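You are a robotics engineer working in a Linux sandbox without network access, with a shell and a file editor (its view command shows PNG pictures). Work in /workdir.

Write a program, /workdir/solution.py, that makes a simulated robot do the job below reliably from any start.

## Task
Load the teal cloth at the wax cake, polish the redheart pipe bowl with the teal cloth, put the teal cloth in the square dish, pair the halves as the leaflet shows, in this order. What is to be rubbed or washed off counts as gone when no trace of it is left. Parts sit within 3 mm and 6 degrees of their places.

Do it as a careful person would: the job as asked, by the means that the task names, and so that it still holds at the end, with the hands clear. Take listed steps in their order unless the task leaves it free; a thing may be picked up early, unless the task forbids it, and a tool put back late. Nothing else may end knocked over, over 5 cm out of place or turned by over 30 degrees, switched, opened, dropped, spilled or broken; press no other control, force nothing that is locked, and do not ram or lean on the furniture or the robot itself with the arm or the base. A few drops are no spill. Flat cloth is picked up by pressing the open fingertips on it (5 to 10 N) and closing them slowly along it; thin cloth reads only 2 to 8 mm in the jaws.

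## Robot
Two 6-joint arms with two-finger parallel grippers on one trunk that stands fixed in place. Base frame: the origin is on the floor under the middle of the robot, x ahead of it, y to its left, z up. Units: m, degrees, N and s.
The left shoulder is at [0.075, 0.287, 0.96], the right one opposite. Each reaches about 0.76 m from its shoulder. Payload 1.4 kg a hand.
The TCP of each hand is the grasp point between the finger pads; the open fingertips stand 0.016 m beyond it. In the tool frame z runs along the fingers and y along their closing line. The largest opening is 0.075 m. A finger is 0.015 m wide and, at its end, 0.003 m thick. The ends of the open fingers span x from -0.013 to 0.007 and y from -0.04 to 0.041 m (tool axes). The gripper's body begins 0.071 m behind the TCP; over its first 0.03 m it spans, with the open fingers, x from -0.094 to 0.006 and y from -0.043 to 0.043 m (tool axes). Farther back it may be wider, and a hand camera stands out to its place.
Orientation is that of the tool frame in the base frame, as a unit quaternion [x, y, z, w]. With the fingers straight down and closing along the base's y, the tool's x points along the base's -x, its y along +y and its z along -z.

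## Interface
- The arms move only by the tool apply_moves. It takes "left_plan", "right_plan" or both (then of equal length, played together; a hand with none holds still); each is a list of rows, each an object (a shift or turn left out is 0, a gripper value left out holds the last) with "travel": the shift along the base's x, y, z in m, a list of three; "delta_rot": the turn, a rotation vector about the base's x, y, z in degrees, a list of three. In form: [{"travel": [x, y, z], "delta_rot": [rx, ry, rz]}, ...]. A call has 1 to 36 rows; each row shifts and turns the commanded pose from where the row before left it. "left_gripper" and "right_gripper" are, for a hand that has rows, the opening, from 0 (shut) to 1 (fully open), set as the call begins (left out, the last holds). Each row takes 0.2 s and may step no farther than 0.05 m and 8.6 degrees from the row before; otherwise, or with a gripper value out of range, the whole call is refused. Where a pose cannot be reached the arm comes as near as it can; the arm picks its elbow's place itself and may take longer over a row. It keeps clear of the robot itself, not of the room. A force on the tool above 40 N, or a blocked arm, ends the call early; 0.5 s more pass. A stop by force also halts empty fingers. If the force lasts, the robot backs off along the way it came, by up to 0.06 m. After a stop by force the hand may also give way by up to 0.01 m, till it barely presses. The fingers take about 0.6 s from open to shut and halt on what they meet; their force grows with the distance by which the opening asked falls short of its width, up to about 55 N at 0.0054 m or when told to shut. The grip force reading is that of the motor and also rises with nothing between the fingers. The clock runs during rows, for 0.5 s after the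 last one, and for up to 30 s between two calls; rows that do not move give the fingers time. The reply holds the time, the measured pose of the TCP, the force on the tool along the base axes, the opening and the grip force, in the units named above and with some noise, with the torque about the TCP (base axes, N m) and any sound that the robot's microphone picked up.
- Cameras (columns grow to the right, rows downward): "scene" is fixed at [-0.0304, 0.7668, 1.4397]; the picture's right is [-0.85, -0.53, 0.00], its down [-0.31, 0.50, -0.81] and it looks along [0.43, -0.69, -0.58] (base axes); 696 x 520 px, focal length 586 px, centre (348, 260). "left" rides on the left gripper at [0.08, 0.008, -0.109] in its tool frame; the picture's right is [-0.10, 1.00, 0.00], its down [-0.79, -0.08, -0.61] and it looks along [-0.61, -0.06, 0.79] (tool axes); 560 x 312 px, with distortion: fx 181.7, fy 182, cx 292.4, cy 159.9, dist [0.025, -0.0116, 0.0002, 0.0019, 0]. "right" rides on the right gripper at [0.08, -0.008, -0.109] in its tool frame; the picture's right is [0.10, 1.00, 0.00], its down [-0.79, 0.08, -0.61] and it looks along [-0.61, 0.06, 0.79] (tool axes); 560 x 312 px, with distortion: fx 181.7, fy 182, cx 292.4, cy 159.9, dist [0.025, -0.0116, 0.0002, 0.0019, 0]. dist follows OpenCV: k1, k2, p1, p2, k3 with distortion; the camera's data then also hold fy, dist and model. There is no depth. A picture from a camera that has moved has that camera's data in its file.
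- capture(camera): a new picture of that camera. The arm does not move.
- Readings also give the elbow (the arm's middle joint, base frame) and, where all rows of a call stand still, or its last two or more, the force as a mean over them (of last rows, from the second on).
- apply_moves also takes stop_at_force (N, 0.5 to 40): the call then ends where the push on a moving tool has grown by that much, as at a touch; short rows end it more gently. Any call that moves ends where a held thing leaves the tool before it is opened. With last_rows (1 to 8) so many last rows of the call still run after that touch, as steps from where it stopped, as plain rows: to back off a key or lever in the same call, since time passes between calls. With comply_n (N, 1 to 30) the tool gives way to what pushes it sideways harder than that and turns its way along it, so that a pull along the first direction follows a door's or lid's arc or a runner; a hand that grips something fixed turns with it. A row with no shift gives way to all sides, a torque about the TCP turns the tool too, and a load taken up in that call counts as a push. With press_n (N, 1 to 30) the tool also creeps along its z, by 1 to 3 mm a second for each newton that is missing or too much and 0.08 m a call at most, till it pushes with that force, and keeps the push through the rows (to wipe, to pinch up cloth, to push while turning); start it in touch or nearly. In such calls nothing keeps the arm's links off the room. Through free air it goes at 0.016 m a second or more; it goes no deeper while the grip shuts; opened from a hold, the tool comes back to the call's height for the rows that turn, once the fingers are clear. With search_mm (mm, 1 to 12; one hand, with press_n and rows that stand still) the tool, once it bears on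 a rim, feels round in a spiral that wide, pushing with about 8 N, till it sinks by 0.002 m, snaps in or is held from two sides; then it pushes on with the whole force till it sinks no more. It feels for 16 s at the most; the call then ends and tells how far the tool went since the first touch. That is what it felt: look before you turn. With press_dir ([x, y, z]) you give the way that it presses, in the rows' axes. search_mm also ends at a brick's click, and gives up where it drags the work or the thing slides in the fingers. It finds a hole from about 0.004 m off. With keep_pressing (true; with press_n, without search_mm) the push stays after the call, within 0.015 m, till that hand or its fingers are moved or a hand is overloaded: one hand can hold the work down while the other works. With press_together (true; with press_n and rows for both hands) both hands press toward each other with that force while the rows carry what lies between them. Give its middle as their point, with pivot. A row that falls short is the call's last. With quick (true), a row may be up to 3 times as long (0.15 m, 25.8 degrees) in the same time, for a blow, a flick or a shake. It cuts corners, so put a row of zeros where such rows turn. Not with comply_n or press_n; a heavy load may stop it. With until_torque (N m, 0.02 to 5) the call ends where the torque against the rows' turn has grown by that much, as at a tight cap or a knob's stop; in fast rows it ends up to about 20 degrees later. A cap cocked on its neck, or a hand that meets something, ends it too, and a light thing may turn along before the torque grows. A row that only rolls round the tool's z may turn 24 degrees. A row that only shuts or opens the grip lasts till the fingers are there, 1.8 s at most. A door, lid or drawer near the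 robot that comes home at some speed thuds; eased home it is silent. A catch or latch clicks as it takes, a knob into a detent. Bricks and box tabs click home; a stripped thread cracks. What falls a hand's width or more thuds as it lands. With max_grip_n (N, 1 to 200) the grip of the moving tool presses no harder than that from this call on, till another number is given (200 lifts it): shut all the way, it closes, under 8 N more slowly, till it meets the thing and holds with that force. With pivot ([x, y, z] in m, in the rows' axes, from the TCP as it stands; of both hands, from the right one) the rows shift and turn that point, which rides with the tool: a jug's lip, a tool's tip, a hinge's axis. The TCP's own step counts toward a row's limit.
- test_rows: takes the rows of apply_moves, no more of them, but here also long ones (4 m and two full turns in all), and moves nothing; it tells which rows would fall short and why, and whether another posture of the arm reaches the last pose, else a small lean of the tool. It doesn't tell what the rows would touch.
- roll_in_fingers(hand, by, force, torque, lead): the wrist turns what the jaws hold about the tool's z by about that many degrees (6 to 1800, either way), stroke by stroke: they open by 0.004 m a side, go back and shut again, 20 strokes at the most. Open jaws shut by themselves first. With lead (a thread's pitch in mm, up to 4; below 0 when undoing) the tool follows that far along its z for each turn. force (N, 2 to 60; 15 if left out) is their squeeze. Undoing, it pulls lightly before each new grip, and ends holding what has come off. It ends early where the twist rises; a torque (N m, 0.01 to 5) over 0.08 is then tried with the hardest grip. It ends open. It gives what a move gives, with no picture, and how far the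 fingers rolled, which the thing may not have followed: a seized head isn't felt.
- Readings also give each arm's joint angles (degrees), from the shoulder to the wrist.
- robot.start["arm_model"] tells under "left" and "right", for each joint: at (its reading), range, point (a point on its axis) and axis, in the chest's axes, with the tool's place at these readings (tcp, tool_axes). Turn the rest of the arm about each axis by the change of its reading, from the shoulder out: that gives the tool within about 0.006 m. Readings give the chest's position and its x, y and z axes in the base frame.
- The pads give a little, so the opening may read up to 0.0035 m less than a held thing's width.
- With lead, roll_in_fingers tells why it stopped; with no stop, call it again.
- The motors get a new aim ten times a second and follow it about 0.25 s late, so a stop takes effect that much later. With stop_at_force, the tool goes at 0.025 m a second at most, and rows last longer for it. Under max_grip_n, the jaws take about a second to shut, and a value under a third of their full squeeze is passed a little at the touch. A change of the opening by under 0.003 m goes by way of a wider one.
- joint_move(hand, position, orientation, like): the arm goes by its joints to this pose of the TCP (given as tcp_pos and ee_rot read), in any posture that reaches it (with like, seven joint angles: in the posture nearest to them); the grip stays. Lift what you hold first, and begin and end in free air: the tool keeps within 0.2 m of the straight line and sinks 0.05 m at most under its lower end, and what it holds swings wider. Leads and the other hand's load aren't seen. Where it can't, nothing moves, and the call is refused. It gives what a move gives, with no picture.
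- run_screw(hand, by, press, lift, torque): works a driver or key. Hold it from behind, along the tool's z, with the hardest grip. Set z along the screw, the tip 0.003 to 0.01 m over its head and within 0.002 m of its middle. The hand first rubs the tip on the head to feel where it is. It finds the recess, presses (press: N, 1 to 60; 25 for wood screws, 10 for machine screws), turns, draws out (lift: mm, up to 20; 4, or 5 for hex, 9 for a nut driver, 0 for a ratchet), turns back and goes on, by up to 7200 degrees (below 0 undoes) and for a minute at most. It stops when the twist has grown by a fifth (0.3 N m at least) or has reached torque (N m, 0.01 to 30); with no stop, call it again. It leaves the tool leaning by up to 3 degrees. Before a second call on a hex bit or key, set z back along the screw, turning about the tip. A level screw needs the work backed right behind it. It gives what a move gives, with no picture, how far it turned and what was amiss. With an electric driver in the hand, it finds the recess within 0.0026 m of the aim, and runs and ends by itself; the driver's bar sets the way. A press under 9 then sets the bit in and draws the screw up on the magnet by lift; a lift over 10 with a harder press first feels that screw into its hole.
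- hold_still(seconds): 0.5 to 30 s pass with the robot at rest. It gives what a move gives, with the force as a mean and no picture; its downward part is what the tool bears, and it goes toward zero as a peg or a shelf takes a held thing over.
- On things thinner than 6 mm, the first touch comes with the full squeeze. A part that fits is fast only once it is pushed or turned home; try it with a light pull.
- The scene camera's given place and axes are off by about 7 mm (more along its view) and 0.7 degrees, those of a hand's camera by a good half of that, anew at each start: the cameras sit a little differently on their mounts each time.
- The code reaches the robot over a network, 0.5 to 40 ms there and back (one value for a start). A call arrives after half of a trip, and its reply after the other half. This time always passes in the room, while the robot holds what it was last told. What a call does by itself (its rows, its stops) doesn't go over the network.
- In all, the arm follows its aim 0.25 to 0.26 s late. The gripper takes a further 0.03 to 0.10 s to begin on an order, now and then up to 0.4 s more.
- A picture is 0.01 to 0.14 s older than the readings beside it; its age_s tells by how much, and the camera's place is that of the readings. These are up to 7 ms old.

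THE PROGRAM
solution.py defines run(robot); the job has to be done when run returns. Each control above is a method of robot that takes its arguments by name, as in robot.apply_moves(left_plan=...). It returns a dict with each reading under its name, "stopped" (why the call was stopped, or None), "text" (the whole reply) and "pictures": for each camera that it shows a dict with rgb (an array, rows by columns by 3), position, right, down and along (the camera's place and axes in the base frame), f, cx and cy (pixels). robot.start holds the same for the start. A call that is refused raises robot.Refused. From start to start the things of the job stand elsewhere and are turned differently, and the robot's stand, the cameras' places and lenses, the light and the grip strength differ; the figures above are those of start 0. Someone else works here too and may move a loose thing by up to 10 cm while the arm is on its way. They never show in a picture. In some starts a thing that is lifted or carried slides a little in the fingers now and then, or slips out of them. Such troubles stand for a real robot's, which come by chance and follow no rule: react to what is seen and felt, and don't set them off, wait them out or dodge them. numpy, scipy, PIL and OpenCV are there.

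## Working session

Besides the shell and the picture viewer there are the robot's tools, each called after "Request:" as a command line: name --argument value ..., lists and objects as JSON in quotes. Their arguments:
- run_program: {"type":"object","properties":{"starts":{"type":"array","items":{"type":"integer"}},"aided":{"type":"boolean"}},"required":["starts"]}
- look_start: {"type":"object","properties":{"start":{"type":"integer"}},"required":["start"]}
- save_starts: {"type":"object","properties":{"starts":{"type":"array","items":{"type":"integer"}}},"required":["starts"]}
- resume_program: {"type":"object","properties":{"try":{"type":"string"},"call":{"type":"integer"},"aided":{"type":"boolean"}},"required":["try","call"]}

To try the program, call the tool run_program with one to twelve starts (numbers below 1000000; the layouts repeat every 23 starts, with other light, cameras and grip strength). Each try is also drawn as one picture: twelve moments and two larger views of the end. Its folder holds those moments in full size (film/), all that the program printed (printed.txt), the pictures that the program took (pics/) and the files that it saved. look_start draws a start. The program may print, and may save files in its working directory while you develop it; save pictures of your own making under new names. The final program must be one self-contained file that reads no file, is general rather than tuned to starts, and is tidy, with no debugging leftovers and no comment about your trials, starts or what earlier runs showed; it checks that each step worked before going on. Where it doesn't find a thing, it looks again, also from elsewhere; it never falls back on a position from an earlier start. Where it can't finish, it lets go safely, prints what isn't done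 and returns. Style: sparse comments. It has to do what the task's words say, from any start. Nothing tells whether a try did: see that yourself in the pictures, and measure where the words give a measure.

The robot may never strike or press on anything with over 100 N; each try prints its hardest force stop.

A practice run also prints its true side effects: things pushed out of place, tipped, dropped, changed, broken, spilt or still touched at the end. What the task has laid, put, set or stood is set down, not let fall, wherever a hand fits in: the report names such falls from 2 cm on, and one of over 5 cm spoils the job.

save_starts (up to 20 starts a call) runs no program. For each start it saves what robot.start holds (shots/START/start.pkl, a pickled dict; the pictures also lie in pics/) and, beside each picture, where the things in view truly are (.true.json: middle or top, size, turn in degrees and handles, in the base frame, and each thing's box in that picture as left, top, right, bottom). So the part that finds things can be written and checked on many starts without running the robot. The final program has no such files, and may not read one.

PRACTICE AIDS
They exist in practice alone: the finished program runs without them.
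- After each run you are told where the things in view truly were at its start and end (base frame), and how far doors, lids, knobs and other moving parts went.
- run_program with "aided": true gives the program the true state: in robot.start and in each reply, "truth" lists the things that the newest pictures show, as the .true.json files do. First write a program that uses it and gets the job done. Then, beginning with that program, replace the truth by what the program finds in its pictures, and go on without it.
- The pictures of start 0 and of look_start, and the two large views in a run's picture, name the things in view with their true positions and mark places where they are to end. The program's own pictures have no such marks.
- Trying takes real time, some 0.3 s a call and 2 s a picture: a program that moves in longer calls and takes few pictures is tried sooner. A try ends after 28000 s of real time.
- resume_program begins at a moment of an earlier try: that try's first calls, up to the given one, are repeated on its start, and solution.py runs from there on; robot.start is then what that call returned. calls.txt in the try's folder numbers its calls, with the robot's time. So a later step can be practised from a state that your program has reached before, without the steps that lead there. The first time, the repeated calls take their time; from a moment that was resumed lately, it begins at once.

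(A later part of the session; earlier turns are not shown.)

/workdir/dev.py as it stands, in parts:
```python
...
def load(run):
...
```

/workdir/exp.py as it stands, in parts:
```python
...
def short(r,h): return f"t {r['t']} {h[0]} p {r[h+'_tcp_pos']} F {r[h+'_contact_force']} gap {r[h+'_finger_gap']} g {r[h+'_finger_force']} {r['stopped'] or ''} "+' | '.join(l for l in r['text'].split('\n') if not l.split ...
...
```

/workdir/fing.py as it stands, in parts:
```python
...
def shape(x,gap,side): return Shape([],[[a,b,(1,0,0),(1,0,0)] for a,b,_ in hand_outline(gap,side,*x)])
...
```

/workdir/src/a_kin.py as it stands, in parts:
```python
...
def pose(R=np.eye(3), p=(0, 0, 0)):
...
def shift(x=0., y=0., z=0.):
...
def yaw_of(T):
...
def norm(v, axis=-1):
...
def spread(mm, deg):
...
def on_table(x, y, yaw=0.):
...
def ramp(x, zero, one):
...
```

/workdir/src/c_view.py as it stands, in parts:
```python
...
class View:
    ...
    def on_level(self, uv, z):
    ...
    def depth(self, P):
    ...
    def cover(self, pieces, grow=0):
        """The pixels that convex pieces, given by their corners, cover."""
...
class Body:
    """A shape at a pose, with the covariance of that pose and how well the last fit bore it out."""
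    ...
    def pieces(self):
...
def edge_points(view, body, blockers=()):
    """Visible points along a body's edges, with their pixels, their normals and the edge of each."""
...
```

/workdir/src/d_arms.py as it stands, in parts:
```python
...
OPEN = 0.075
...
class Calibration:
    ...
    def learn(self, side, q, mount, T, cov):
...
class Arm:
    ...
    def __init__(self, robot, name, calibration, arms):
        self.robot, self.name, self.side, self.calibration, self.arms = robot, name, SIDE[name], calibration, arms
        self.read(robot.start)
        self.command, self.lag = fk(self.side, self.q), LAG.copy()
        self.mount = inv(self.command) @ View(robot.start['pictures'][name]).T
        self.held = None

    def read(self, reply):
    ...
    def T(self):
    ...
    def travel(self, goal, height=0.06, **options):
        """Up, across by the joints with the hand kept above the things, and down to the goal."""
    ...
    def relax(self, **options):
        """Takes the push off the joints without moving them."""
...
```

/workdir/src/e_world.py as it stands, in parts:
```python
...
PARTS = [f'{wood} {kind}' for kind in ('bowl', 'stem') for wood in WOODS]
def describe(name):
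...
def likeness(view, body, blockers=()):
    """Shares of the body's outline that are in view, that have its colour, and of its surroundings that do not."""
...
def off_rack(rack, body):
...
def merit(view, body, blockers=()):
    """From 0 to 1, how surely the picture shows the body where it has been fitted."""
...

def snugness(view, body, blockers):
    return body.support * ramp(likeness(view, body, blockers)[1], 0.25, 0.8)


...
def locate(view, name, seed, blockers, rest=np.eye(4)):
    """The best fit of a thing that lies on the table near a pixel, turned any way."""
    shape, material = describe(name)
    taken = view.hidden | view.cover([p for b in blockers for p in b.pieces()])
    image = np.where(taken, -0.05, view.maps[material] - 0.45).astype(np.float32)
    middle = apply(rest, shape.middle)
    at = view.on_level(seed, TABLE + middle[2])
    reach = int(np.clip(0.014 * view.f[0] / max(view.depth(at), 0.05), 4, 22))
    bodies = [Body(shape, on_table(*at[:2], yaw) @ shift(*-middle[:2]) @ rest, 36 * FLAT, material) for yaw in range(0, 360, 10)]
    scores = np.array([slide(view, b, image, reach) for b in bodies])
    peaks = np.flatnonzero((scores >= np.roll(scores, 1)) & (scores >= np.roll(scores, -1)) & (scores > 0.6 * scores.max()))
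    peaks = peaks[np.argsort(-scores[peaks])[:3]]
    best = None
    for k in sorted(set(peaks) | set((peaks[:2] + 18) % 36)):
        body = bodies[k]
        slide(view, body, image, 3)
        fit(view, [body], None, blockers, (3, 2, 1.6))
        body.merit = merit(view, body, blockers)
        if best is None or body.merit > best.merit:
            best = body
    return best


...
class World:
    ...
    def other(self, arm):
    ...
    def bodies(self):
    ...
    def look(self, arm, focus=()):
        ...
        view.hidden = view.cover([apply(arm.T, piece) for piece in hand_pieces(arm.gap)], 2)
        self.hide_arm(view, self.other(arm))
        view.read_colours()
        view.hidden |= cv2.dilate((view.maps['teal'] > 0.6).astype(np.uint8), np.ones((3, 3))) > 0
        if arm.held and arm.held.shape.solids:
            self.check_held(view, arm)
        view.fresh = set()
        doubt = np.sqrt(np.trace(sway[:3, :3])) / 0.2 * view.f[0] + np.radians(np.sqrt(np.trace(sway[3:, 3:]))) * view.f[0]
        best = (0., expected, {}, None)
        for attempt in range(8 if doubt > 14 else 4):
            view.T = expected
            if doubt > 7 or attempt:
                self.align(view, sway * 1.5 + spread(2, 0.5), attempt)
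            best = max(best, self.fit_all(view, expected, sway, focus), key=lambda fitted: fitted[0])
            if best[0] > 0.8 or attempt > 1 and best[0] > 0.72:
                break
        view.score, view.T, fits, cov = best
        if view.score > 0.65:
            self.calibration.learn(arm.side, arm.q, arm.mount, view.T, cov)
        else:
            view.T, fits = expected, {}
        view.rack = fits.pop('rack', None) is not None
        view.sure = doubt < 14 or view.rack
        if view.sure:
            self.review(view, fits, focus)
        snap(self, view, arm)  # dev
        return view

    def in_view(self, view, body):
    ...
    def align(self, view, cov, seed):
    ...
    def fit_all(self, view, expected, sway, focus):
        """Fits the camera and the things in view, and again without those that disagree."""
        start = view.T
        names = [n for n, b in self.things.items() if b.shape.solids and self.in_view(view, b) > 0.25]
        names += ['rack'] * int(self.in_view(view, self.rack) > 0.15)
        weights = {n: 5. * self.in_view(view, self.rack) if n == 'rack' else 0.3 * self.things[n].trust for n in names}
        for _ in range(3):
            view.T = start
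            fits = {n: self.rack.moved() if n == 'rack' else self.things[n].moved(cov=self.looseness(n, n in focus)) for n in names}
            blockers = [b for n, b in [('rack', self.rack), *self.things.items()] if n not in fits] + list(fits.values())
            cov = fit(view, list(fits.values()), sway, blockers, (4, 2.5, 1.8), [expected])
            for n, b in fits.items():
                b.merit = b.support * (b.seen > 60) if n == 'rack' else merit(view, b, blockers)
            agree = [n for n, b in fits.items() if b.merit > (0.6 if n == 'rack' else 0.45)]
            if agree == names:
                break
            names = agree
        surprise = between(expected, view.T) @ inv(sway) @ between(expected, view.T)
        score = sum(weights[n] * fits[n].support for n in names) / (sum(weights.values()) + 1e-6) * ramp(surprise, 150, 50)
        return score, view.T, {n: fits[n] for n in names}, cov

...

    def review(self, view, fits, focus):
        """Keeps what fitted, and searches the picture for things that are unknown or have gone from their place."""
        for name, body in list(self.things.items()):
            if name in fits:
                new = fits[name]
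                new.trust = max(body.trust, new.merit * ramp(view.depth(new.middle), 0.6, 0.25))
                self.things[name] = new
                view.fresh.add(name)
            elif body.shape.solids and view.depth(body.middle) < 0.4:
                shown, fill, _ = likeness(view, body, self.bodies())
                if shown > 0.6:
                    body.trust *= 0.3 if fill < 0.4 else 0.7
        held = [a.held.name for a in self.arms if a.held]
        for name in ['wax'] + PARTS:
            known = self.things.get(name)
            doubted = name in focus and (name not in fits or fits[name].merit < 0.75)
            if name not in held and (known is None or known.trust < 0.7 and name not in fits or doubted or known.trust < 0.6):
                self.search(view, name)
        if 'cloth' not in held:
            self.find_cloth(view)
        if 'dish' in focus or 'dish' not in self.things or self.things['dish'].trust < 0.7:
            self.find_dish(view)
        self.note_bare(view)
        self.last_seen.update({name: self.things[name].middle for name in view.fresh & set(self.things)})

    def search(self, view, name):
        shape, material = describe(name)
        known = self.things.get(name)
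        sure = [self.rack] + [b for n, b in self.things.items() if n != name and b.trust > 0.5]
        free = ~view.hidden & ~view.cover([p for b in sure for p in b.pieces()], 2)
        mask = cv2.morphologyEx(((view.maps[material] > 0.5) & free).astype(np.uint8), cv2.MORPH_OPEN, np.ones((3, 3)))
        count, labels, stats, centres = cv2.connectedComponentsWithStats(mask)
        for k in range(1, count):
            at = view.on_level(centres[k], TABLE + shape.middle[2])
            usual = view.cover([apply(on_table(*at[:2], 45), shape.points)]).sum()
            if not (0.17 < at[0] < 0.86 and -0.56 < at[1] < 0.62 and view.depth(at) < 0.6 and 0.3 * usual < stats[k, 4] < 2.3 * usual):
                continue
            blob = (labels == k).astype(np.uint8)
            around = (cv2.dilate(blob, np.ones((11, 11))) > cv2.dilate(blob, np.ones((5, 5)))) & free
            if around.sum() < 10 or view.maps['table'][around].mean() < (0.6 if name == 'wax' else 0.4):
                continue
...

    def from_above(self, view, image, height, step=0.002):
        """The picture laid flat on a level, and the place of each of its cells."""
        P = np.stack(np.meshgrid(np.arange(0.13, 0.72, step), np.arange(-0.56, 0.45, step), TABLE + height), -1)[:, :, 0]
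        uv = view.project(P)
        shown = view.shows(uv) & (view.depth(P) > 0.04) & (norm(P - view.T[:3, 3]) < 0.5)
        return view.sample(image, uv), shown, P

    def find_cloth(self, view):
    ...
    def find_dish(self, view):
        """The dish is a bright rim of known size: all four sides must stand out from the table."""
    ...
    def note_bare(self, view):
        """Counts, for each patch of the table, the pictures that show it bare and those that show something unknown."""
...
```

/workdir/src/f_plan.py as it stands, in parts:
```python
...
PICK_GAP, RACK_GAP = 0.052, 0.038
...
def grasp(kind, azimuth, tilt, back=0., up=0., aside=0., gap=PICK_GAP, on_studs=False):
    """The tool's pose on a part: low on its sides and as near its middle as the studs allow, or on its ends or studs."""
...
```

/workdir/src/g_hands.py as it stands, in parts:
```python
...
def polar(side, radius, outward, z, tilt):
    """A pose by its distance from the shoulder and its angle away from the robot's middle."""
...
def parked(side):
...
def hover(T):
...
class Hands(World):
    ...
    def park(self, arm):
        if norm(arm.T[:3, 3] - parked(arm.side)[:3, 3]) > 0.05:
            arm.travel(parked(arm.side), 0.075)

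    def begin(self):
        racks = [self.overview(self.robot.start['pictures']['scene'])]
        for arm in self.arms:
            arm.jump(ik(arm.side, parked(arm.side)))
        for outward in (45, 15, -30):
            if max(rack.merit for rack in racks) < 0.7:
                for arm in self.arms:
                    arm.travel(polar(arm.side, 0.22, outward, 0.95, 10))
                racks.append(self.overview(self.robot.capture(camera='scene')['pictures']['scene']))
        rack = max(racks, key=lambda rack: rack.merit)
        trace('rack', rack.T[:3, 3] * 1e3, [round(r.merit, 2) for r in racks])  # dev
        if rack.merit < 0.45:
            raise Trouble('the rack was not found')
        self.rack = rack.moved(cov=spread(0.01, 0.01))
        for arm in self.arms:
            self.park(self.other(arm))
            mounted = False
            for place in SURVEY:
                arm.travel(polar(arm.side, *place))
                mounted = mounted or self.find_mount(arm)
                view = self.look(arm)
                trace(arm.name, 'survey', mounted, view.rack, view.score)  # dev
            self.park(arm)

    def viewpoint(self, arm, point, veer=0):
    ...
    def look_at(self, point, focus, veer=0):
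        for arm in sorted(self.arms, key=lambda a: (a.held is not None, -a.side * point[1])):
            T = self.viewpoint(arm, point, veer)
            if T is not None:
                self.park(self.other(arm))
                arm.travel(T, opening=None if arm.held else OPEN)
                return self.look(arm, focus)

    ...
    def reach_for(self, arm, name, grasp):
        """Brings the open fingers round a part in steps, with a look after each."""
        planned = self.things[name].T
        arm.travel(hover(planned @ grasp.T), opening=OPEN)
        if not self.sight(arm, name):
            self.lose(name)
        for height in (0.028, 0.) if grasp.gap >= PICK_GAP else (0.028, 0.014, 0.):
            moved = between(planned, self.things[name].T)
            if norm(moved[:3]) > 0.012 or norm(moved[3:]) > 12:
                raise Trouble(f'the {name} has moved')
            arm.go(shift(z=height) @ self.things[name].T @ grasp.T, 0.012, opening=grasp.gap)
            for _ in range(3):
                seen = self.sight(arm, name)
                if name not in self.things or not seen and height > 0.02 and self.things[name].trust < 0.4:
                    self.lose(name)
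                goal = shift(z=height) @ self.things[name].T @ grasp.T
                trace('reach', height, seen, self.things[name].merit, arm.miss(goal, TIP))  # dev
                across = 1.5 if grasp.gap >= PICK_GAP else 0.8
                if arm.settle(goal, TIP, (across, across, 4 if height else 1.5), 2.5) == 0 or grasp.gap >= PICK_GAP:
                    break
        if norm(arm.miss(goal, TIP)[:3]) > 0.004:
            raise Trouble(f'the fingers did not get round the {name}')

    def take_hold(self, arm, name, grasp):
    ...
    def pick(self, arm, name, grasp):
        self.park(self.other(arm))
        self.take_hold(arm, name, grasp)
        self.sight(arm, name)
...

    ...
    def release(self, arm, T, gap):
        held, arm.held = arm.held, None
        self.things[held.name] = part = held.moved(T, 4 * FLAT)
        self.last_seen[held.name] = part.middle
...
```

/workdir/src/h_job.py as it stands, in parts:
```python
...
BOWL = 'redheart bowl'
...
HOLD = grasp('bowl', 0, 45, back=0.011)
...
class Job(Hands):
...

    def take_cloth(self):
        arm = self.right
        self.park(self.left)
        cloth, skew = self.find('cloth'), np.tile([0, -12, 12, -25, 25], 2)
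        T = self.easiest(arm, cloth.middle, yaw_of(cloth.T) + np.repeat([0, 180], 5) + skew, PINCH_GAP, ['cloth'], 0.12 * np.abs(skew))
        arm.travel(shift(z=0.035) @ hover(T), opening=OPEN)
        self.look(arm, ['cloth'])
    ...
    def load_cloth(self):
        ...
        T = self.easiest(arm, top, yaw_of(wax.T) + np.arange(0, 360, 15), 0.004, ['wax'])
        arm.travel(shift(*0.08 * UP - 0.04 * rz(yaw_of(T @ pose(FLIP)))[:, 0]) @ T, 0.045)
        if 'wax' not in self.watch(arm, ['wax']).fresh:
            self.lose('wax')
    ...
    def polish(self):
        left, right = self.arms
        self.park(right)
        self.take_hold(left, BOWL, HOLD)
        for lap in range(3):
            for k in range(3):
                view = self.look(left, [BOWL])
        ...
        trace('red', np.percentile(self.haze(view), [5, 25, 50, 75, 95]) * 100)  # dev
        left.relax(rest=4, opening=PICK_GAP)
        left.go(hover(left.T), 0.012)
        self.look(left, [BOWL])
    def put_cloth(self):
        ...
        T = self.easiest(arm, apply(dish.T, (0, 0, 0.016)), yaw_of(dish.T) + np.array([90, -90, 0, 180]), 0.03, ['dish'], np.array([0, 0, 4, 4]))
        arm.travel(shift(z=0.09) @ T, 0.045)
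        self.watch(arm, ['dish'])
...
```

```bash
cd /workdir && python3 - <<'E'
s=open('src/d_arms.py').read()
s=s.replace("        self.held = None\n","        self.held, self.steadying = None, False\n",1)
open('src/d_arms.py','w').write(s)
s=open('src/g_hands.py').read()
s=s.replace('''            arm.travel(parked(arm.side), 0.075)
''','''            arm.travel(parked(arm.side), 0.075)

    def move(self, arm, T, height=0.06, **options):
        """Sends one hand somewhere, with the other out of its way."""
        if not self.other(arm).steadying:
            self.park(self.other(arm))
        arm.travel(T, height, **options)
''')
s=s.replace("            self.park(self.other(arm))\n            mounted = False\n","            mounted = False\n").replace("arm.travel(polar(arm.side, *place))","self.move(arm, polar(arm.side, *place))").replace("view.score)  # dev\n            self.park(arm)\n","view.score)  # dev\n")
s=s.replace('''            if T is not None:
                self.park(self.other(arm))
                arm.travel(T, opening''','''            if T is not None and not arm.steadying:
                self.move(arm, T, opening''')
s=s.replace("arm.travel(hover(planned @ grasp.T), opening=OPEN)","self.move(arm, hover(planned @ grasp.T), opening=OPEN)")
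s=s.replace("        self.park(self.other(arm))\n        self.take_hold","        self.take_hold")
s=s.replace("        self.park(self.other(arm))\n        arm.travel(place @ inv(arm.held.T), 0.065)","        self.move(arm, place @ inv(arm.held.T), 0.065)")
s=s.replace("            held = arm.held\n            if held and","            held, arm.steadying = arm.held, False\n            if held and")
open('src/g_hands.py','w').write(s)
s=open('src/h_job.py').read()
s=s.replace("        self.park(self.left)\n","").replace("        self.park(right)\n        self.take_hold(left, BOWL, HOLD)\n","        self.take_hold(left, BOWL, HOLD)\n        left.steadying = True\n")
s=s.replace("arm.travel(shift(z=0.035) @ hover(T), opening=OPEN)","self.move(arm, shift(z=0.035) @ hover(T), opening=OPEN)")
s=s.replace("        arm.travel(shift(*0.08 * UP - 0.04 * rz(yaw_of(T @ pose(FLIP)))[:, 0]) @ T, 0.045)\n","        self.move(arm, self.beside(arm, T), 0.045)\n")
s=s.replace("arm.travel(shift(z=0.09) @ T, 0.045)","self.move(arm, shift(z=0.09) @ T, 0.045)")
s=s.replace("    def take_cloth","""    def beside(self, arm, T):
        \"\"\"Above a pose and to the side nearer the arm, so that the hanging cloth hides nothing there.\"\"\"
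        poses = shift(z=0.07) @ T @ pose(p=[(0, -0.06, 0), (0, 0.06, 0)])
        return poses[norm(poses[:, :2, 3] - (0.3, 0.3 * arm.side)).argmin()]

    def take_cloth""")
s=s.replace("        left.relax(rest=4, opening=PICK_GAP)\n","        left.steadying = False\n        left.relax(rest=4, opening=PICK_GAP)\n")
open('src/h_job.py','w').write(s)
E
grep -n "\.travel(" src/g_hands.py src/h_job.py
```

```text
src/g_hands.py:27:            arm.travel(parked(arm.side), 0.075)
src/g_hands.py:33:        arm.travel(T, height, **options)
src/g_hands.py:42:                    arm.travel(polar(arm.side, 0.22, outward, 0.95, 10))
src/h_job.py:119:                    right.travel(shift(*0.05 * normal + 0.03 * face[:3, 0]) @ T, 0.045)
```

Request:
run_program --starts '[0]' --aided true

```text
start 0: the program crashed; ended at 142 s after 84 calls; force stops 0; side effects: wj redheart bowl is still touched; wj scrap is still touched; picture: runs/014_start0/film.png
truly, at the start (base frame, m): teal cloth middle [0.455, 0.002, 0.742], its own corners [[0.408, 0.049, 0.742], [0.417, -0.05, 0.742], [0.501, -0.044, 0.742], [0.492, 0.055, 0.742]], 100% lying open; wax cake middle [0.429, -0.115, 0.755], turned 23.0 degrees; redheart pipe bowl middle [0.343, -0.306, 0.757], turned -136.0 degrees; square dish top [0.27, -0.134, 0.744], turned -99.0 degrees; boxwood pipe bowl middle [0.445, 0.311, 0.757], turned -57.0 degrees; boxwood pipe stem middle [0.55, -0.263, 0.745], turned -21.0 degrees; purpleheart pipe bowl middle [0.504, 0.418, 0.757], turned 29.0 degrees; purpleheart pipe stem middle [0.598, -0.115, 0.745], turned -29.0 degrees; holly pipe bowl middle [0.591, 0.424, 0.757], turned 133.0 degrees; holly pipe stem middle [0.523, -0.109, 0.745], turned 5.0 degrees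; ebony pipe bowl middle [0.407, 0.244, 0.757], turned 2.0 degrees; ebony pipe stem middle [0.632, -0.183, 0.745], turned 20.0 degrees; redheart pipe stem middle [0.519, -0.185, 0.745], turned 17.0 degrees; square dish middle [0.27, -0.134, 0.748], turned -99.0 degrees
truly, at the end (base frame, m): teal cloth middle [0.263, -0.372, 0.906], its own corners [[0.225, -0.356, 0.876], [0.225, -0.392, 0.883], [0.308, -0.385, 0.891], [0.306, -0.364, 0.888]], 29% lying open; wax cake middle [0.429, -0.115, 0.755], turned 23.0 degrees; redheart pipe bowl middle [0.294, 0.061, 0.758], turned -91.0 degrees; square dish top [0.27, -0.134, 0.744], turned -99.0 degrees; boxwood pipe bowl middle [0.445, 0.311, 0.757], turned -57.0 degrees; boxwood pipe stem middle [0.55, -0.263, 0.745], turned -21.0 degrees; purpleheart pipe bowl middle [0.504, 0.418, 0.757], turned 29.0 degrees; purpleheart pipe stem middle [0.598, -0.115, 0.745], turned -29.0 degrees; holly pipe bowl middle [0.591, 0.424, 0.757], turned 133.0 degrees; holly pipe stem middle [0.523, -0.109, 0.745], turned 5.0 degrees; ebony pipe bowl middle [0.407, 0.244, 0.757], turned 2.0 degrees; ebony pipe stem middle [0.632, -0.183, 0.745], turned 20.0 degrees; redheart pipe stem middle [0.519, -0.185, 0.745], turned 17.0 degrees; square dish middle [0.27, -0.134, 0.748], turned -99.0 degrees; small drill bush middle [0.425, 0.489, 0.758], turned -90.0 degrees; small drill bush middle [0.465, 0.489, 0.758], turned -90.0 degrees
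Traceback (most recent call last):
  File "solution.py", line 8, in run
    for step in (w.bench_bowl,w.take_cloth,w.load_cloth,w.polish,w.put_cloth): w.persist(step,tries=2)
                                                                               ~~~~~~~~~^^^^^^^^^^^^^^
  File "/workdir/src/h_job.py", line 159, in persist
    return step(*arguments)
  File "/workdir/src/h_job.py", line 114, in polish
    red = self.haze(view)
  File "/workdir/src/h_job.py", line 103, in haze
    bowl = self.things[BOWL]
           ~~~~~~~~~~~^^^^^^
KeyError: 'redheart bowl'
```

```bash
cd /workdir && grep -v survey runs/014_start0/trace.txt | grep -v ' reach ' | tail -n +8
```

```text
71 p26 t118 scrub [9.0 7.3 4.0] 3.97 [6.8 4.8 3.7] 3.40
83 p30 t142 shut 25.70
```

```bash
cd /workdir && tail -n 12 runs/014_start0/trace.txt && python3 sn.py 014 "[27,28,29,30,31]" 3 1
```

```text
33 p14 t50 LEG redheart bowl right True 10.00 tilt 4.00 gap 52.00 [300.0 50.0] -90.00
37 p16 t56 reach 0.03 True 0.83 [2.1 3.2 3.3 0.3 -0.5 0.3]
40 p17 t59 reach 0.00 True 0.89 [1.9 -1.9 1.4 -0.1 -0.1 0.3]
42 p17 t63 shut 25.60
43 p18 t63 in hand [0.5 0.6 -1.9 -0.8 -0.4 -0.0]
48 p20 t73 down [-1.8 0.6 6.7 0.3 1.2 0.2] 6.15 0.78
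50 p21 t75 down [-1.6 0.1 1.3 0.2 1.1 0.0] 0.80 0.77
62 p24 t97 pinch 3.40 tilt 7.00 [-5.2 -4.1 9.1] [-1.1 1.4 -0.0 0.0 0.0 -0.3]
71 p26 t118 scrub [9.0 7.3 4.0] 3.97 [6.8 4.8 3.7] 3.40
79 p29 t134 reach 0.03 True 0.97 [2.2 -0.8 0.7 -0.0 -0.0 0.4]
82 p30 t137 reach 0.00 False 0.97 [-0.8 -1.5 0.2 -0.0 -0.2 -0.3]
83 p30 t142 shut 25.70
```

View /workdir/v/a.jpg

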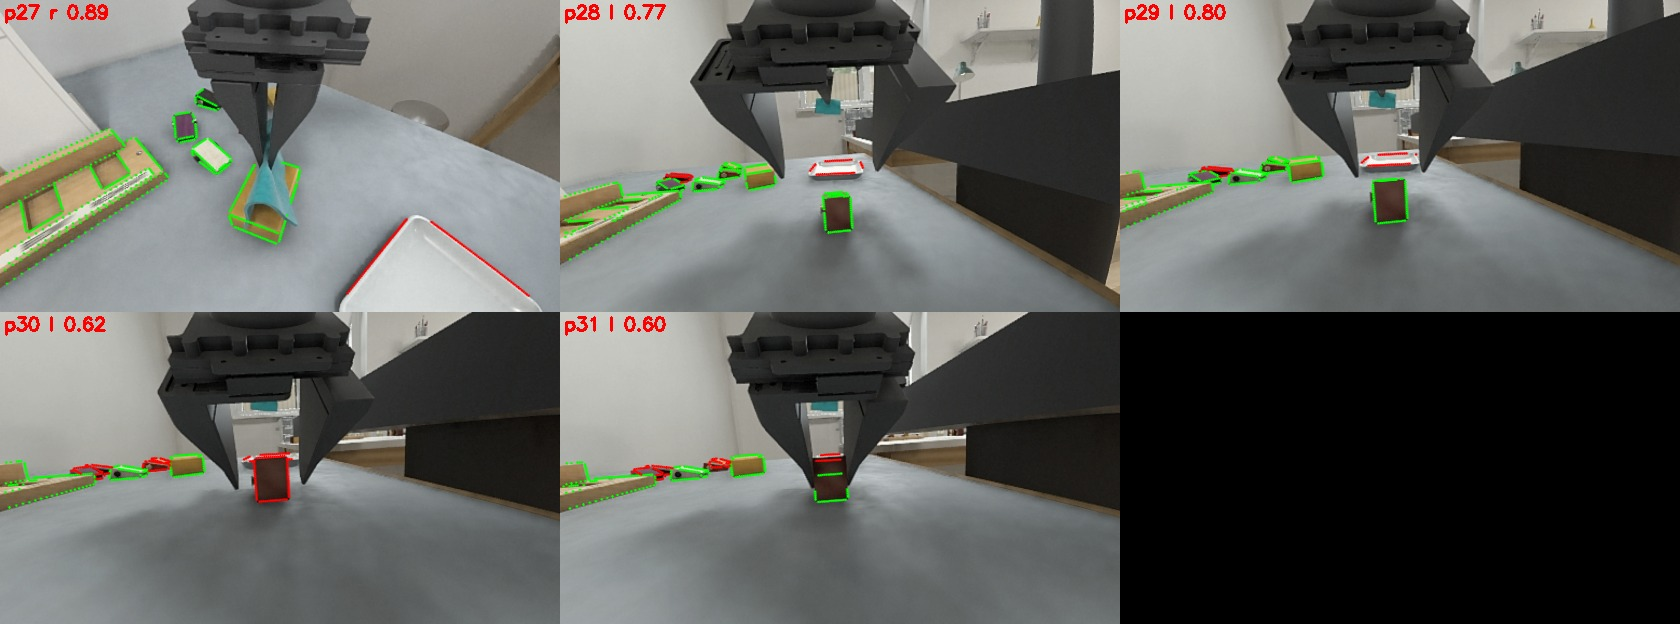

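```bash
cd /workdir && python3 - <<'E'
s=open('src/e_world.py').read()
a=s.index("        best = (0., expected, {}, None)"); b=s.index("        view.rack = fits.pop")
s=s[:a]+'''        best = (0., expected, {}, None)
        for attempt in range(8 if doubt > 14 else 3):
            view.T = expected
            if doubt > 7 or attempt:
                self.align(view, sway * 1.5 + spread(2, 0.5), attempt)
            best = max(best, self.fit_all(view, expected, sway, focus), key=lambda fitted: fitted[0] + 0.03 * (fitted is best))
            if best[0] > 0.78 or attempt and best[0] > 0.7:
                break
        view.score, view.T, fits, cov = best
        if view.score > (0.65 if doubt > 10 else 0.4):
            self.calibration.learn(arm.side, arm.q, arm.mount, view.T, cov)
        else:
            view.T, fits = expected, {}
'''+s[b:]
a=s.index("        start = view.T\n        names"); b=s.index("        for _ in range(3):\n            view.T = start")
s=s[:a]+'''        start, known = view.T, dict(self.things, rack=self.rack)
        weights = {n: len(edge_points(view, b, known.values())[0]) for n, b in known.items()
                   if b.shape.solids and self.in_view(view, b) > (0.1 if n == 'rack' else 0.25)}
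        weights = {n: w * (1 if n == 'rack' else known[n].trust) for n, w in weights.items() if w > (60 if n == 'rack' else 20)}
        names = list(weights)
'''+s[b:]
a=s.index("    def review"); b=s.index("    def from_above")
s=s[:a]+'''    def review(self, view, fits, focus):
        """Keeps what fitted, and searches the picture for things that are unknown or have gone from their place."""
        for name, body in list(self.things.items()):
            if name in fits:
                fits[name].trust = max(body.trust, fits[name].merit * vantage(view, body))
                self.things[name] = fits[name]
                view.fresh.add(name)
            elif body.shape.solids and vantage(view, body) > 0.5:
                shown, fill, _ = likeness(view, body, self.bodies())
                if shown > 0.6:
                    body.trust *= 0.3 if fill < 0.4 else 0.8
        held = [a.held.name for a in self.arms if a.held]
        doubted = {n for n in focus if n not in fits or fits[n].merit < 0.75}
        doubted |= {n for n in ['wax'] + PARTS if n not in self.things or self.things[n].trust < 0.65}
        for material in WOODS.values():
            kinds = [n for n in ['wax'] + PARTS if describe(n)[1] == material and n not in held]
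            if doubted & set(kinds):
                self.search(view, material, kinds, doubted)
        if 'cloth' not in held:
            self.find_cloth(view)
        if 'dish' in doubted or 'dish' not in self.things or self.things['dish'].trust < 0.65:
            self.find_dish(view)
        self.note_bare(view)
        self.last_seen.update({name: self.things[name].middle for name in view.fresh & set(self.things)})

    def blobs(self, view, material, sure):
        """Patches of a material on the table that no known thing explains, each with its size against a bowl's."""
        free = ~view.hidden & ~view.cover([p for b in sure for p in b.pieces()], 2)
        mask = cv2.morphologyEx(((view.maps[material] > 0.5) & free).astype(np.uint8), cv2.MORPH_OPEN, np.ones((3, 3)))
        count, labels, stats, centres = cv2.connectedComponentsWithStats(mask)
        for k in range(1, count):
            at = view.on_level(centres[k], TABLE + 0.012)
            usual = Body(SHAPES['bowl'], on_table(*at[:2], 45))
            if stats[k, 4] > 25 and 0.17 < at[0] < 0.88 and -0.58 < at[1] < 0.62 and vantage(view, usual) > 0.2:
                blob = (labels == k).astype(np.uint8)
                around = (cv2.dilate(blob, np.ones((11, 11))) > cv2.dilate(blob, np.ones((5, 5)))) & free
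                if around.sum() > 10 and view.maps['table'][around].mean() > 0.4:
                    yield centres[k], stats[k, 4] / max(view.cover(usual.pieces()).sum(), 1)

    def search(self, view, material, kinds, doubted):
        sure = [self.rack] + [b for n, b in self.things.items() if n not in doubted and b.trust > 0.5]
        for seed, size in self.blobs(view, material, sure):
            found = {n: locate(view, n, seed, sure) for n in kinds if (1.2 < size < 5 if n == 'wax' else 0.2 < size < 1.9)}
            found = {n: b for n, b in found.items() if b and b.merit > 0.5 and off_rack(self.rack, b) > 0.005}
            if not found:
                continue
            name = max(found, key=lambda n: found[n].merit + 0.05 * (n in doubted))
            body = found[name]
            body.trust = body.merit * vantage(view, body)
            rivals = {n: b for n, b in self.things.items() if n == name or b.shape.solids and norm((b.middle - body.middle)[:2]) < 0.024}
            if all(body.merit > b.merit + 0.03 if n in view.fresh else body.trust > b.trust for n, b in rivals.items()):
                for n in rivals:
                    del self.things[n]
                self.things[name] = body
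                view.fresh = view.fresh - set(rivals) | {name}

'''+s[b:]
s=s.replace("def snugness(",'''def vantage(view, body):
    """How fit a view is to judge a thing: near enough, and not too flat."""
    sight = view.T[:3, 3] - body.middle
    return ramp(norm(sight), 0.68, 0.3) * ramp(sight[2] / norm(sight), 0.1, 0.36) * (view.depth(body.middle) > 0.04)


def snugness(''')
s=s.replace("        body.merit = merit(view, body, blockers)\n        if best is None","        body.merit = merit(view, body, blockers) * (ramp(likeness(view, body, blockers)[2], 0.6, 0.85) if name == 'wax' else 1)\n        if best is None")
open('src/e_world.py','w').write(s)
E
(python3 surv.py 2 6 11 > v/1.txt 2>&1 & python3 surv.py 12 14 19 > v/2.txt 2>&1; wait); cat v/1.txt v/2.txt | cut -c1-340
```

```text
2  MR87R81R87R86R86R88R86R86 MR88R88R90R81R81R85R88R81 20s boxB 2/-0/0.89 purB 3/-0/0.93 holB 4/2/0.75 eboB 4/0/0.96 redB 4/-0/0.90 boxS 2/-1/0.78 purS 1/0/0.93 holS 1/-0/0.91 eboS 2/-1/0.89 redS 3/-1/0.91 waxW 5/-0/0.90 disD 6/-0/0.86 cloth 3 4 1.00
6  MR84R76R86R88R85R87R86R83 MR86R81R82R81R81R87R85R83 22s boxB 1/-1/0.96 purB 1/-1/0.94 holB 3/-0/0.82 eboB 1/-1/0.88 redB 2/-0/0.83 boxS 1/-1/0.86 purS 0/1/0.89 holS 0/0/0.95 eboS 2/-1/0.85 redS 2/1/0.86 waxW 1/0/0.81 disD 1/-2/0.68 cloth 5 4 1.00
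11  MR85R84R85s88R85R88R88R82 MR83R80R86R85R83R86R83R80 25s boxB 7/1/0.70 purB 1/-1/0.94 holB 3/-1/0.87 eboB 1/-0/0.97 redB 2/1/0.88 boxS 1/-1/0.85 purS 1/-1/0.91 holS 1/1/0.93 eboS 2/-0/0.85 redS 1/0/0.65 waxW 2/-1/0.79 disD 3/-1/0.89 cloth 1 4 0.88
12  MR84R78R80R86R83R89R85R86 MR81R79s88R79s79R79R82R70 20s boxB 1/0/0.84 purB 3/-0/0.89 holB 2/0/0.94 eboB 1/-0/0.93 redB 0/-1/0.91 boxS 1/-1/0.82 purS 1/1/0.68 holS 0/-0/0.85 eboS 3/-0/0.82 redS 1/1/0.90 waxW 2/-1/0.86 disD 2/0/0.78 cloth 1 4 0.91
14  MR72R72R64R70R78R79R78R79 MR89R88R76R89R87R88R87R81 29s boxB 3/-1/0.90 purB 2/-0/0.85 holB 3/-1/0.80 eboB 3/-0/0.95 redB 2/-1/0.92 boxS 4/-0/0.81 purS 0/0/0.92 holS 1/0/0.93 eboS 2/1/0.88 redS 2/-1/0.97 waxW 2/0/0.92 disd MISSING cloth 2 5 0.87
19  MR91R86R84R86R86R86R90R86 MR68R83s85R81s86R80R83R73 29s boxB 3/-1/0.93 purB 3/-0/0.86 holB 2/-1/0.71 eboB 4/-1/0.89 redB 4/0/0.92 boxS 3/0/0.92 purS 2/-0/0.91 holS 1/0/0.89 eboS 2/-1/0.79 redS 1/-0/0.92 waxW 4/1/0.76 disD 8/0/0.74 cloth 3 3 0.91
```

Request:
run_program --starts '[0]' --aided true

```text
start 0: the program ran to its end; ended at 545 s after 384 calls; force stops 1, the hardest at 40 N; side effects: wj boxwood bowl is still touched; picture: runs/015_start0/film.png
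truly, at the start (base frame, m): teal cloth middle [0.455, 0.002, 0.742], its own corners [[0.408, 0.049, 0.742], [0.417, -0.05, 0.742], [0.501, -0.044, 0.742], [0.492, 0.055, 0.742]], 100% lying open; wax cake middle [0.429, -0.115, 0.755], turned 23.0 degrees; redheart pipe bowl middle [0.343, -0.306, 0.757], turned -136.0 degrees; square dish top [0.27, -0.134, 0.744], turned -99.0 degrees; boxwood pipe bowl middle [0.445, 0.311, 0.757], turned -57.0 degrees; boxwood pipe stem middle [0.55, -0.263, 0.745], turned -21.0 degrees; purpleheart pipe bowl middle [0.504, 0.418, 0.757], turned 29.0 degrees; purpleheart pipe stem middle [0.598, -0.115, 0.745], turned -29.0 degrees; holly pipe bowl middle [0.591, 0.424, 0.757], turned 133.0 degrees; holly pipe stem middle [0.523, -0.109, 0.745], turned 5.0 degrees; ebony pipe bowl middle [0.407, 0.244, 0.757], turned 2.0 degrees; ebony pipe stem middle [0.632, -0.183, 0.745], turned 20.0 degrees; redheart pipe stem middle [0.519, -0.185, 0.745], turned 17.0 degrees; square dish middle [0.27, -0.134, 0.748], turned -99.0 degrees
truly, at the end (base frame, m): teal cloth middle [0.267, -0.133, 0.751], its own corners [[0.228, -0.18, 0.746], [0.308, -0.174, 0.748], [0.315, -0.09, 0.747], [0.224, -0.1, 0.762]], 90% lying open; wax cake middle [0.429, -0.115, 0.755], turned 23.0 degrees; redheart pipe bowl middle [0.585, -0.014, 0.767], turned 0.0 degrees; square dish top [0.27, -0.134, 0.744], turned -99.0 degrees; boxwood pipe bowl middle [0.34, 0.041, 0.833], turned 6.0 degrees; boxwood pipe stem middle [0.55, -0.263, 0.745], turned -21.0 degrees; purpleheart pipe bowl middle [0.504, 0.418, 0.757], turned 29.0 degrees; purpleheart pipe stem middle [0.598, -0.115, 0.745], turned -29.0 degrees; holly pipe bowl middle [0.591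, 0.424, 0.757], turned 133.0 degrees; holly pipe stem middle [0.523, -0.109, 0.745], turned 5.0 degrees; ebony pipe bowl middle [0.394, 0.247, 0.757], turned 1.0 degrees; ebony pipe stem middle [0.632, -0.183, 0.745], turned 20.0 degrees; redheart pipe stem middle [0.585, -0.016, 0.783], turned 0.0 degrees; square dish middle [0.27, -0.134, 0.748], turned -99.0 degrees; leaflet middle [0.746, 0.186, 0.873], turned -88.0 degrees
the left arm fell short of its path
```

```bash
cd /workdir && grep -v survey runs/015_start0/trace.txt | grep -v ' reach ' | tail -n +6
```

```text
50 p21 t76 down [4.8 -2.3 2.4 -0.1 -0.4 0.1] 2.17 0.72
52 p22 t77 down [4.4 -2.2 1.9 -0.1 -0.6 0.1] 1.68 0.72
68 p26 t101 pinch 3.20 tilt 7.00 [-4.0 -1.9 8.5] [-2.2 0.2 -0.0 -0.1 0.5 -0.2]
77 p28 t123 scrub [9.3 5.2 2.8] 2.76 [-8.7 -1.6 5.8] 3.20
88 p32 t142 shut 25.70
89 p33 t142 red 0 0 [43.1 46.9 50.8 54.2 59.3]
96 p34 t161 scrub [10.3 8.9 6.9] 4.39 [6.0 2.9 1.1] 3.20
98 p35 t163 red 0 1 [43.5 46.9 50.9 54.3 58.4]
103 p36 t175 scrub [9.3 10.6 6.7] 3.67 [5.8 1.6 2.8] 3.20
105 p37 t177 red 0 2 [45.1 49.1 52.9 56.6 60.8]
113 p38 t192 scrub [11.8 9.1 6.2] 3.58 [6.1 2.6 0.7] 3.20
116 p39 t196 red 1 0 [44.5 48.8 52.3 56.9 60.6]
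124 p40 t213 scrub [8.6 10.5 8.6] 5.50 [4.6 3.3 0.9] 3.20
126 p41 t215 red 1 1 [45.2 49.3 53.1 57.5 62.3]
131 p42 t227 scrub [11.2 10.6 7.7] 4.61 [5.0 2.2 0.9] 3.20
133 p43 t229 red 1 2 [45.4 49.2 52.9 57.1 61.0]
138 p44 t241 scrub [13.4 10.5 8.2] 5.13 [6.4 2.5 1.4] 3.20
147 p45 t264 scrub [11.8 8.5 5.0] 5.04 [-3.0 0.8 0.4] 3.20
150 p47 t266 red 2 0 [46.9 50.9 54.7 58.5 63.2]
159 p48 t286 scrub [16.6 11.0 8.6] 5.35 [6.8 2.8 2.3] 3.20
161 p49 t288 red 2 1 [47.2 52.0 56.0 59.9 64.5]
166 p50 t300 scrub [13.5 10.0 9.8] 6.83 [5.9 2.4 3.2] 3.20
168 p51 t302 red 2 2 [47.6 51.9 55.6 59.0 64.3]
173 p52 t314 scrub [10.7 9.3 8.9] 6.11 [5.5 2.5 3.1] 3.20
178 p53 t324 red [46.5 51.4 54.9 58.7 63.4]
191 p56 t347 cloth in dish [5.3 1.5 3.0]
191 p56 t347 LEG redheart bowl left True 12.69 tilt 42.00 gap 52.00 [593.5 -23.9] 0.25
201 p59 t366 shut 25.70
202 p60 t366 in hand [1.3 0.1 -1.1 0.9 0.6 0.2]
207 p62 t375 over 14.00 [0.9 -0.6 2.8 -0.3 -0.1 0.3] 0.85
209 p63 t376 over 8.00 [-3.9 -2.5 -1.5 -0.1 0.6 -0.2] 0.94
212 p64 t379 over 8.00 [0.9 -4.5 -0.3 -0.2 -0.5 -0.2] 0.81
215 p65 t381 over 8.00 [-1.5 3.7 -2.5 0.5 0.8 -0.0] 0.87
218 p65 t384 slid [5.2 -0.1 -0.6 0.2 8.6 -0.2] 0.86
218 p66 t384 over 8.00 [-4.7 2.3 -4.8 -0.4 9.2 0.3] 0.86
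223 p68 t388 sunk [-3.8 6.1 4.1 1.5 1.3 -0.5] [-5.0 2.3 6.5]
225 p69 t390 sunk [-2.6 5.8 4.1 1.5 1.1 -0.3] [-7.9 4.6 6.3]
227 p70 t392 over 8.00 [-2.7 5.4 -3.8 1.2 0.8 0.2] 0.72
230 p71 t394 over 8.00 [-2.2 4.0 -3.5 1.3 0.3 0.2] 0.65
233 p72 t396 over 8.00 [-3.3 0.6 -3.0 0.8 -0.1 -0.1] 0.83
236 p73 t398 over 8.00 [-3.5 0.8 -2.8 1.0 -0.2 -0.2] 0.81
241 p75 t402 sunk [-1.4 0.2 3.1 0.7 -0.3 0.1] [-4.5 1.1 4.6]
243 p76 t404 sunk [-1.9 0.2 -0.9 0.6 -0.3 0.0] [-5.6 2.6 5.3]
246 p77 t408 DONE redheart bowl [-0.6 0.0 -0.1 -0.3 -0.4 -0.3] 0.74 TRUE [-1.0, -124.0, 27.0] 0.0 0
246 p77 t408 LEG redheart stem right True 10.00 tilt 50.00 gap 52.00 [593.4 -23.7] 0.17
257 p80 t430 shut 25.00
258 p81 t430 in hand [-1.5 -0.7 0.3 0.9 -0.3 1.0]
263 p83 t439 over 11.00 [2.3 -1.3 5.2 0.4 -0.2 0.1] 0.78
266 p84 t442 over 11.00 [-2.0 -1.5 -6.0 -0.2 1.1 -0.3] 0.79
269 p85 t445 over 11.00 [0.3 -0.3 -3.8 -0.3 0.2 -0.0] 0.78
271 p86 t446 over 4.00 [-0.9 -0.8 2.8 -0.2 0.3 0.3] 0.72
274 p87 t448 over 4.00 [-0.5 0.5 0.5 -0.1 0.2 0.1] 0.77
277 p88 t450 over 4.00 [-0.3 1.0 0.2 0.3 0.5 0.1] 0.77
279 p89 t451 over 4.00 [-0.2 0.9 0.0 0.2 0.5 0.3] 0.79
284 p91 t454 sunk [-1.1 -2.0 1.7 -0.4 0.4 -0.3] 1.47 [-9.6 -5.0 3.1]
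286 p92 t456 sunk [-1.1 -2.1 1.4 -0.4 1.0 -0.2] 0.90 [-10.1 -5.5 2.4]
289 p93 t459 DONE redheart stem [0.7 -2.1 0.0 -1.0 -0.2 -0.8] 0.84 TRUE [0.0, -126.0, 43.0] 0.0 0
289 p93 t459 LEG boxwood bowl left True 11.78 tilt 42.00 gap 52.00 [592.4 223.7] 0.25
302 p96 t479 shut 25.70
303 p97 t479 in hand [-0.9 0.7 -1.4 -0.5 1.0 0.1]
308 p99 t488 over 14.00 [-2.1 -0.3 1.7 0.1 0.5 0.2] 0.87
310 p100 t488 over 14.00 [-1.1 -1.7 1.8 0.0 0.2 -0.1] 0.88
313 p101 t490 over 14.00 [-0.9 -1.5 2.2 -0.1 0.2 -0.3] 0.87
315 p102 t491 over 14.00 [-0.5 0.1 2.4 -0.0 0.1 0.1] 0.86
317 p103 t492 over 8.00 [-2.5 1.0 -1.9 -0.0 0.6 0.1] 0.76
320 p104 t494 over 8.00 [-2.0 1.0 -2.1 -0.0 0.4 0.3] 0.82
323 p105 t496 over 8.00 [-1.9 1.0 -2.3 0.1 0.5 0.2] 0.84
326 p106 t498 over 8.00 [-1.9 1.0 -2.3 0.2 0.5 0.1] 0.83
331 p108 t502 sunk [-0.5 0.8 4.9 -0.0 0.2 -0.0] [-9.6 0.4 7.5]
333 p109 t504 sunk [-0.8 0.2 4.6 -0.1 0.2 0.2] [-12.0 -0.2 7.3]
335 p109 t505 slid [4.7 -0.0 -0.6 -0.1 13.3 -0.1] 0.80
335 p110 t505 over 8.00 [-5.2 -0.2 -10.4 -0.1 13.9 -0.2] 0.80
338 p110 t507 slid [-4.3 0.1 0.6 0.1 -12.2 0.6] 0.80
338 p111 t507 over 8.00 [1.6 7.0 3.6 1.0 -10.9 -0.2] 0.80
341 p112 t509 over 8.00 [-2.7 -1.6 -2.3 0.2 0.5 0.3] 0.90
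344 p113 t511 over 8.00 [-0.8 -1.6 -2.8 0.5 0.5 -0.1] 0.89
349 p115 t515 sunk [-0.4 -5.6 5.3 -0.9 0.6 -1.4] [-10.0 0.2 7.1]
351 p116 t517 sunk [-0.8 -5.5 5.0 -1.0 0.7 -1.3] [-11.9 0.5 8.5]
353 p117 t518 over 8.00 [-0.9 -4.4 -2.7 -0.8 0.3 -0.9] 0.90
356 p117 t520 slid [7.0 0.1 -0.4 -0.2 14.1 0.2] 0.81
356 p118 t520 over 8.00 [-7.2 1.3 -5.6 0.3 14.3 -0.1] 0.81
359 p119 t523 over 8.00 [-2.8 2.7 -2.7 0.4 2.2 0.2] 0.79
362 p120 t524 over 8.00 [-2.4 2.4 -1.2 0.8 1.3 0.1] 0.82
367 p122 t528 sunk [-3.6 1.8 7.6 0.7 0.4 -0.2] [-2.5 2.7 18.4]
369 p123 t529 sunk [-3.5 1.8 7.6 0.6 0.3 -0.2] [-1.6 1.6 18.5]
371 p124 t530 over 8.00 [-2.7 1.6 -0.7 0.8 0.6 -0.2] 0.81
374 p125 t532 over 8.00 [-1.2 1.3 -1.7 0.6 1.5 -0.2] 0.82
377 p125 t534 slid [3.2 -0.0 0.3 -0.0 9.8 -0.2] 0.80
377 p126 t534 over 8.00 [-2.6 1.2 -2.2 -0.1 10.6 -0.2] 0.80
378 p126 t535 TROUBLE the left arm was stopped: stopped in row 2 (left hand): the force on the tool passed its limit at 40 N (the readings are from after the stop); the commanded pose is now the measured one
381 p126 t542 TROUBLE the left arm fell short of its path
384 p126 t545 TROUBLE the left arm fell short of its path
```

```bash
cd /workdir
ls -la --time-style=full-iso runs/015_start0/ | head; python3 - <<'E'
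import dev,sys
sys.path[:0]=['src']
from exp import short
log=dev.load('015')
for i in (380,383):
    n,k,r=log[i]; print(i,n,len(k.get('left_plan',[])),short(r,'left')[:420],r['left_joint angles'])
E
python3 sn.py 015 "[-33,-34,-35,-36,-49,-53]" 3 2 "(150,40,430,240)"
```

```text
total 3324
drwxr-xr-x  4 agent agent    4096 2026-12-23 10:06:16.569531592 +0000 .
drwxr-xr-x 22 agent agent    4096 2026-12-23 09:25:40.865442569 +0000 ..
-rw-r--r--  1 agent agent    8521 1970-01-01 00:00:00.000000000 +0000 calls.txt
drwxr-xr-x  2 agent agent    4096 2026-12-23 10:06:16.377531585 +0000 film
-rw-r--r--  1 agent agent 1420997 1970-01-01 00:00:00.000000000 +0000 film.png
-rw-r--r--  1 agent agent 1662159 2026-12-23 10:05:42.857530360 +0000 log.pkl
drwxr-xr-x  2 agent agent   12288 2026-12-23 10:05:26.812174541 +0000 pics
-rw-r--r--  1 agent agent      36 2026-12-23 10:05:42.797530358 +0000 printed.txt
-rw-r--r--  1 agent agent  262413 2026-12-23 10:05:42.921530362 +0000 snaps.pkl.gz
380 apply_moves 32 t 541.2 l p [0.3257, 0.0294, 0.8286] F [4.3, -5.5, -4.3] gap 0.0257 g 22.0  left hand out of reach, approached as far as the arm can: row 17 (row 17: the arm would meet the robot's body; short by 0.006 m and 0.0 degrees) | stops so far: 1, the hardest at 40 N [60.3, 19.4, 0.0, 130.7, -0.5, 136.5, 52.5]
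383 apply_moves 19 t 544.2 l p [0.3254, 0.0321, 0.845] F [0.6, -3.1, -0.8] gap 0.0257 g 22.1  left hand out of reach, approached as far as the arm can: row 1 (row 1: the arm would meet the robot's body; short by 0.003 m and 0.0 degrees) | stops so far: 1, the hardest at 40 N [60.2, 16.3, 0.0, 129.9, 3.7, 136.7, 52.8]
```

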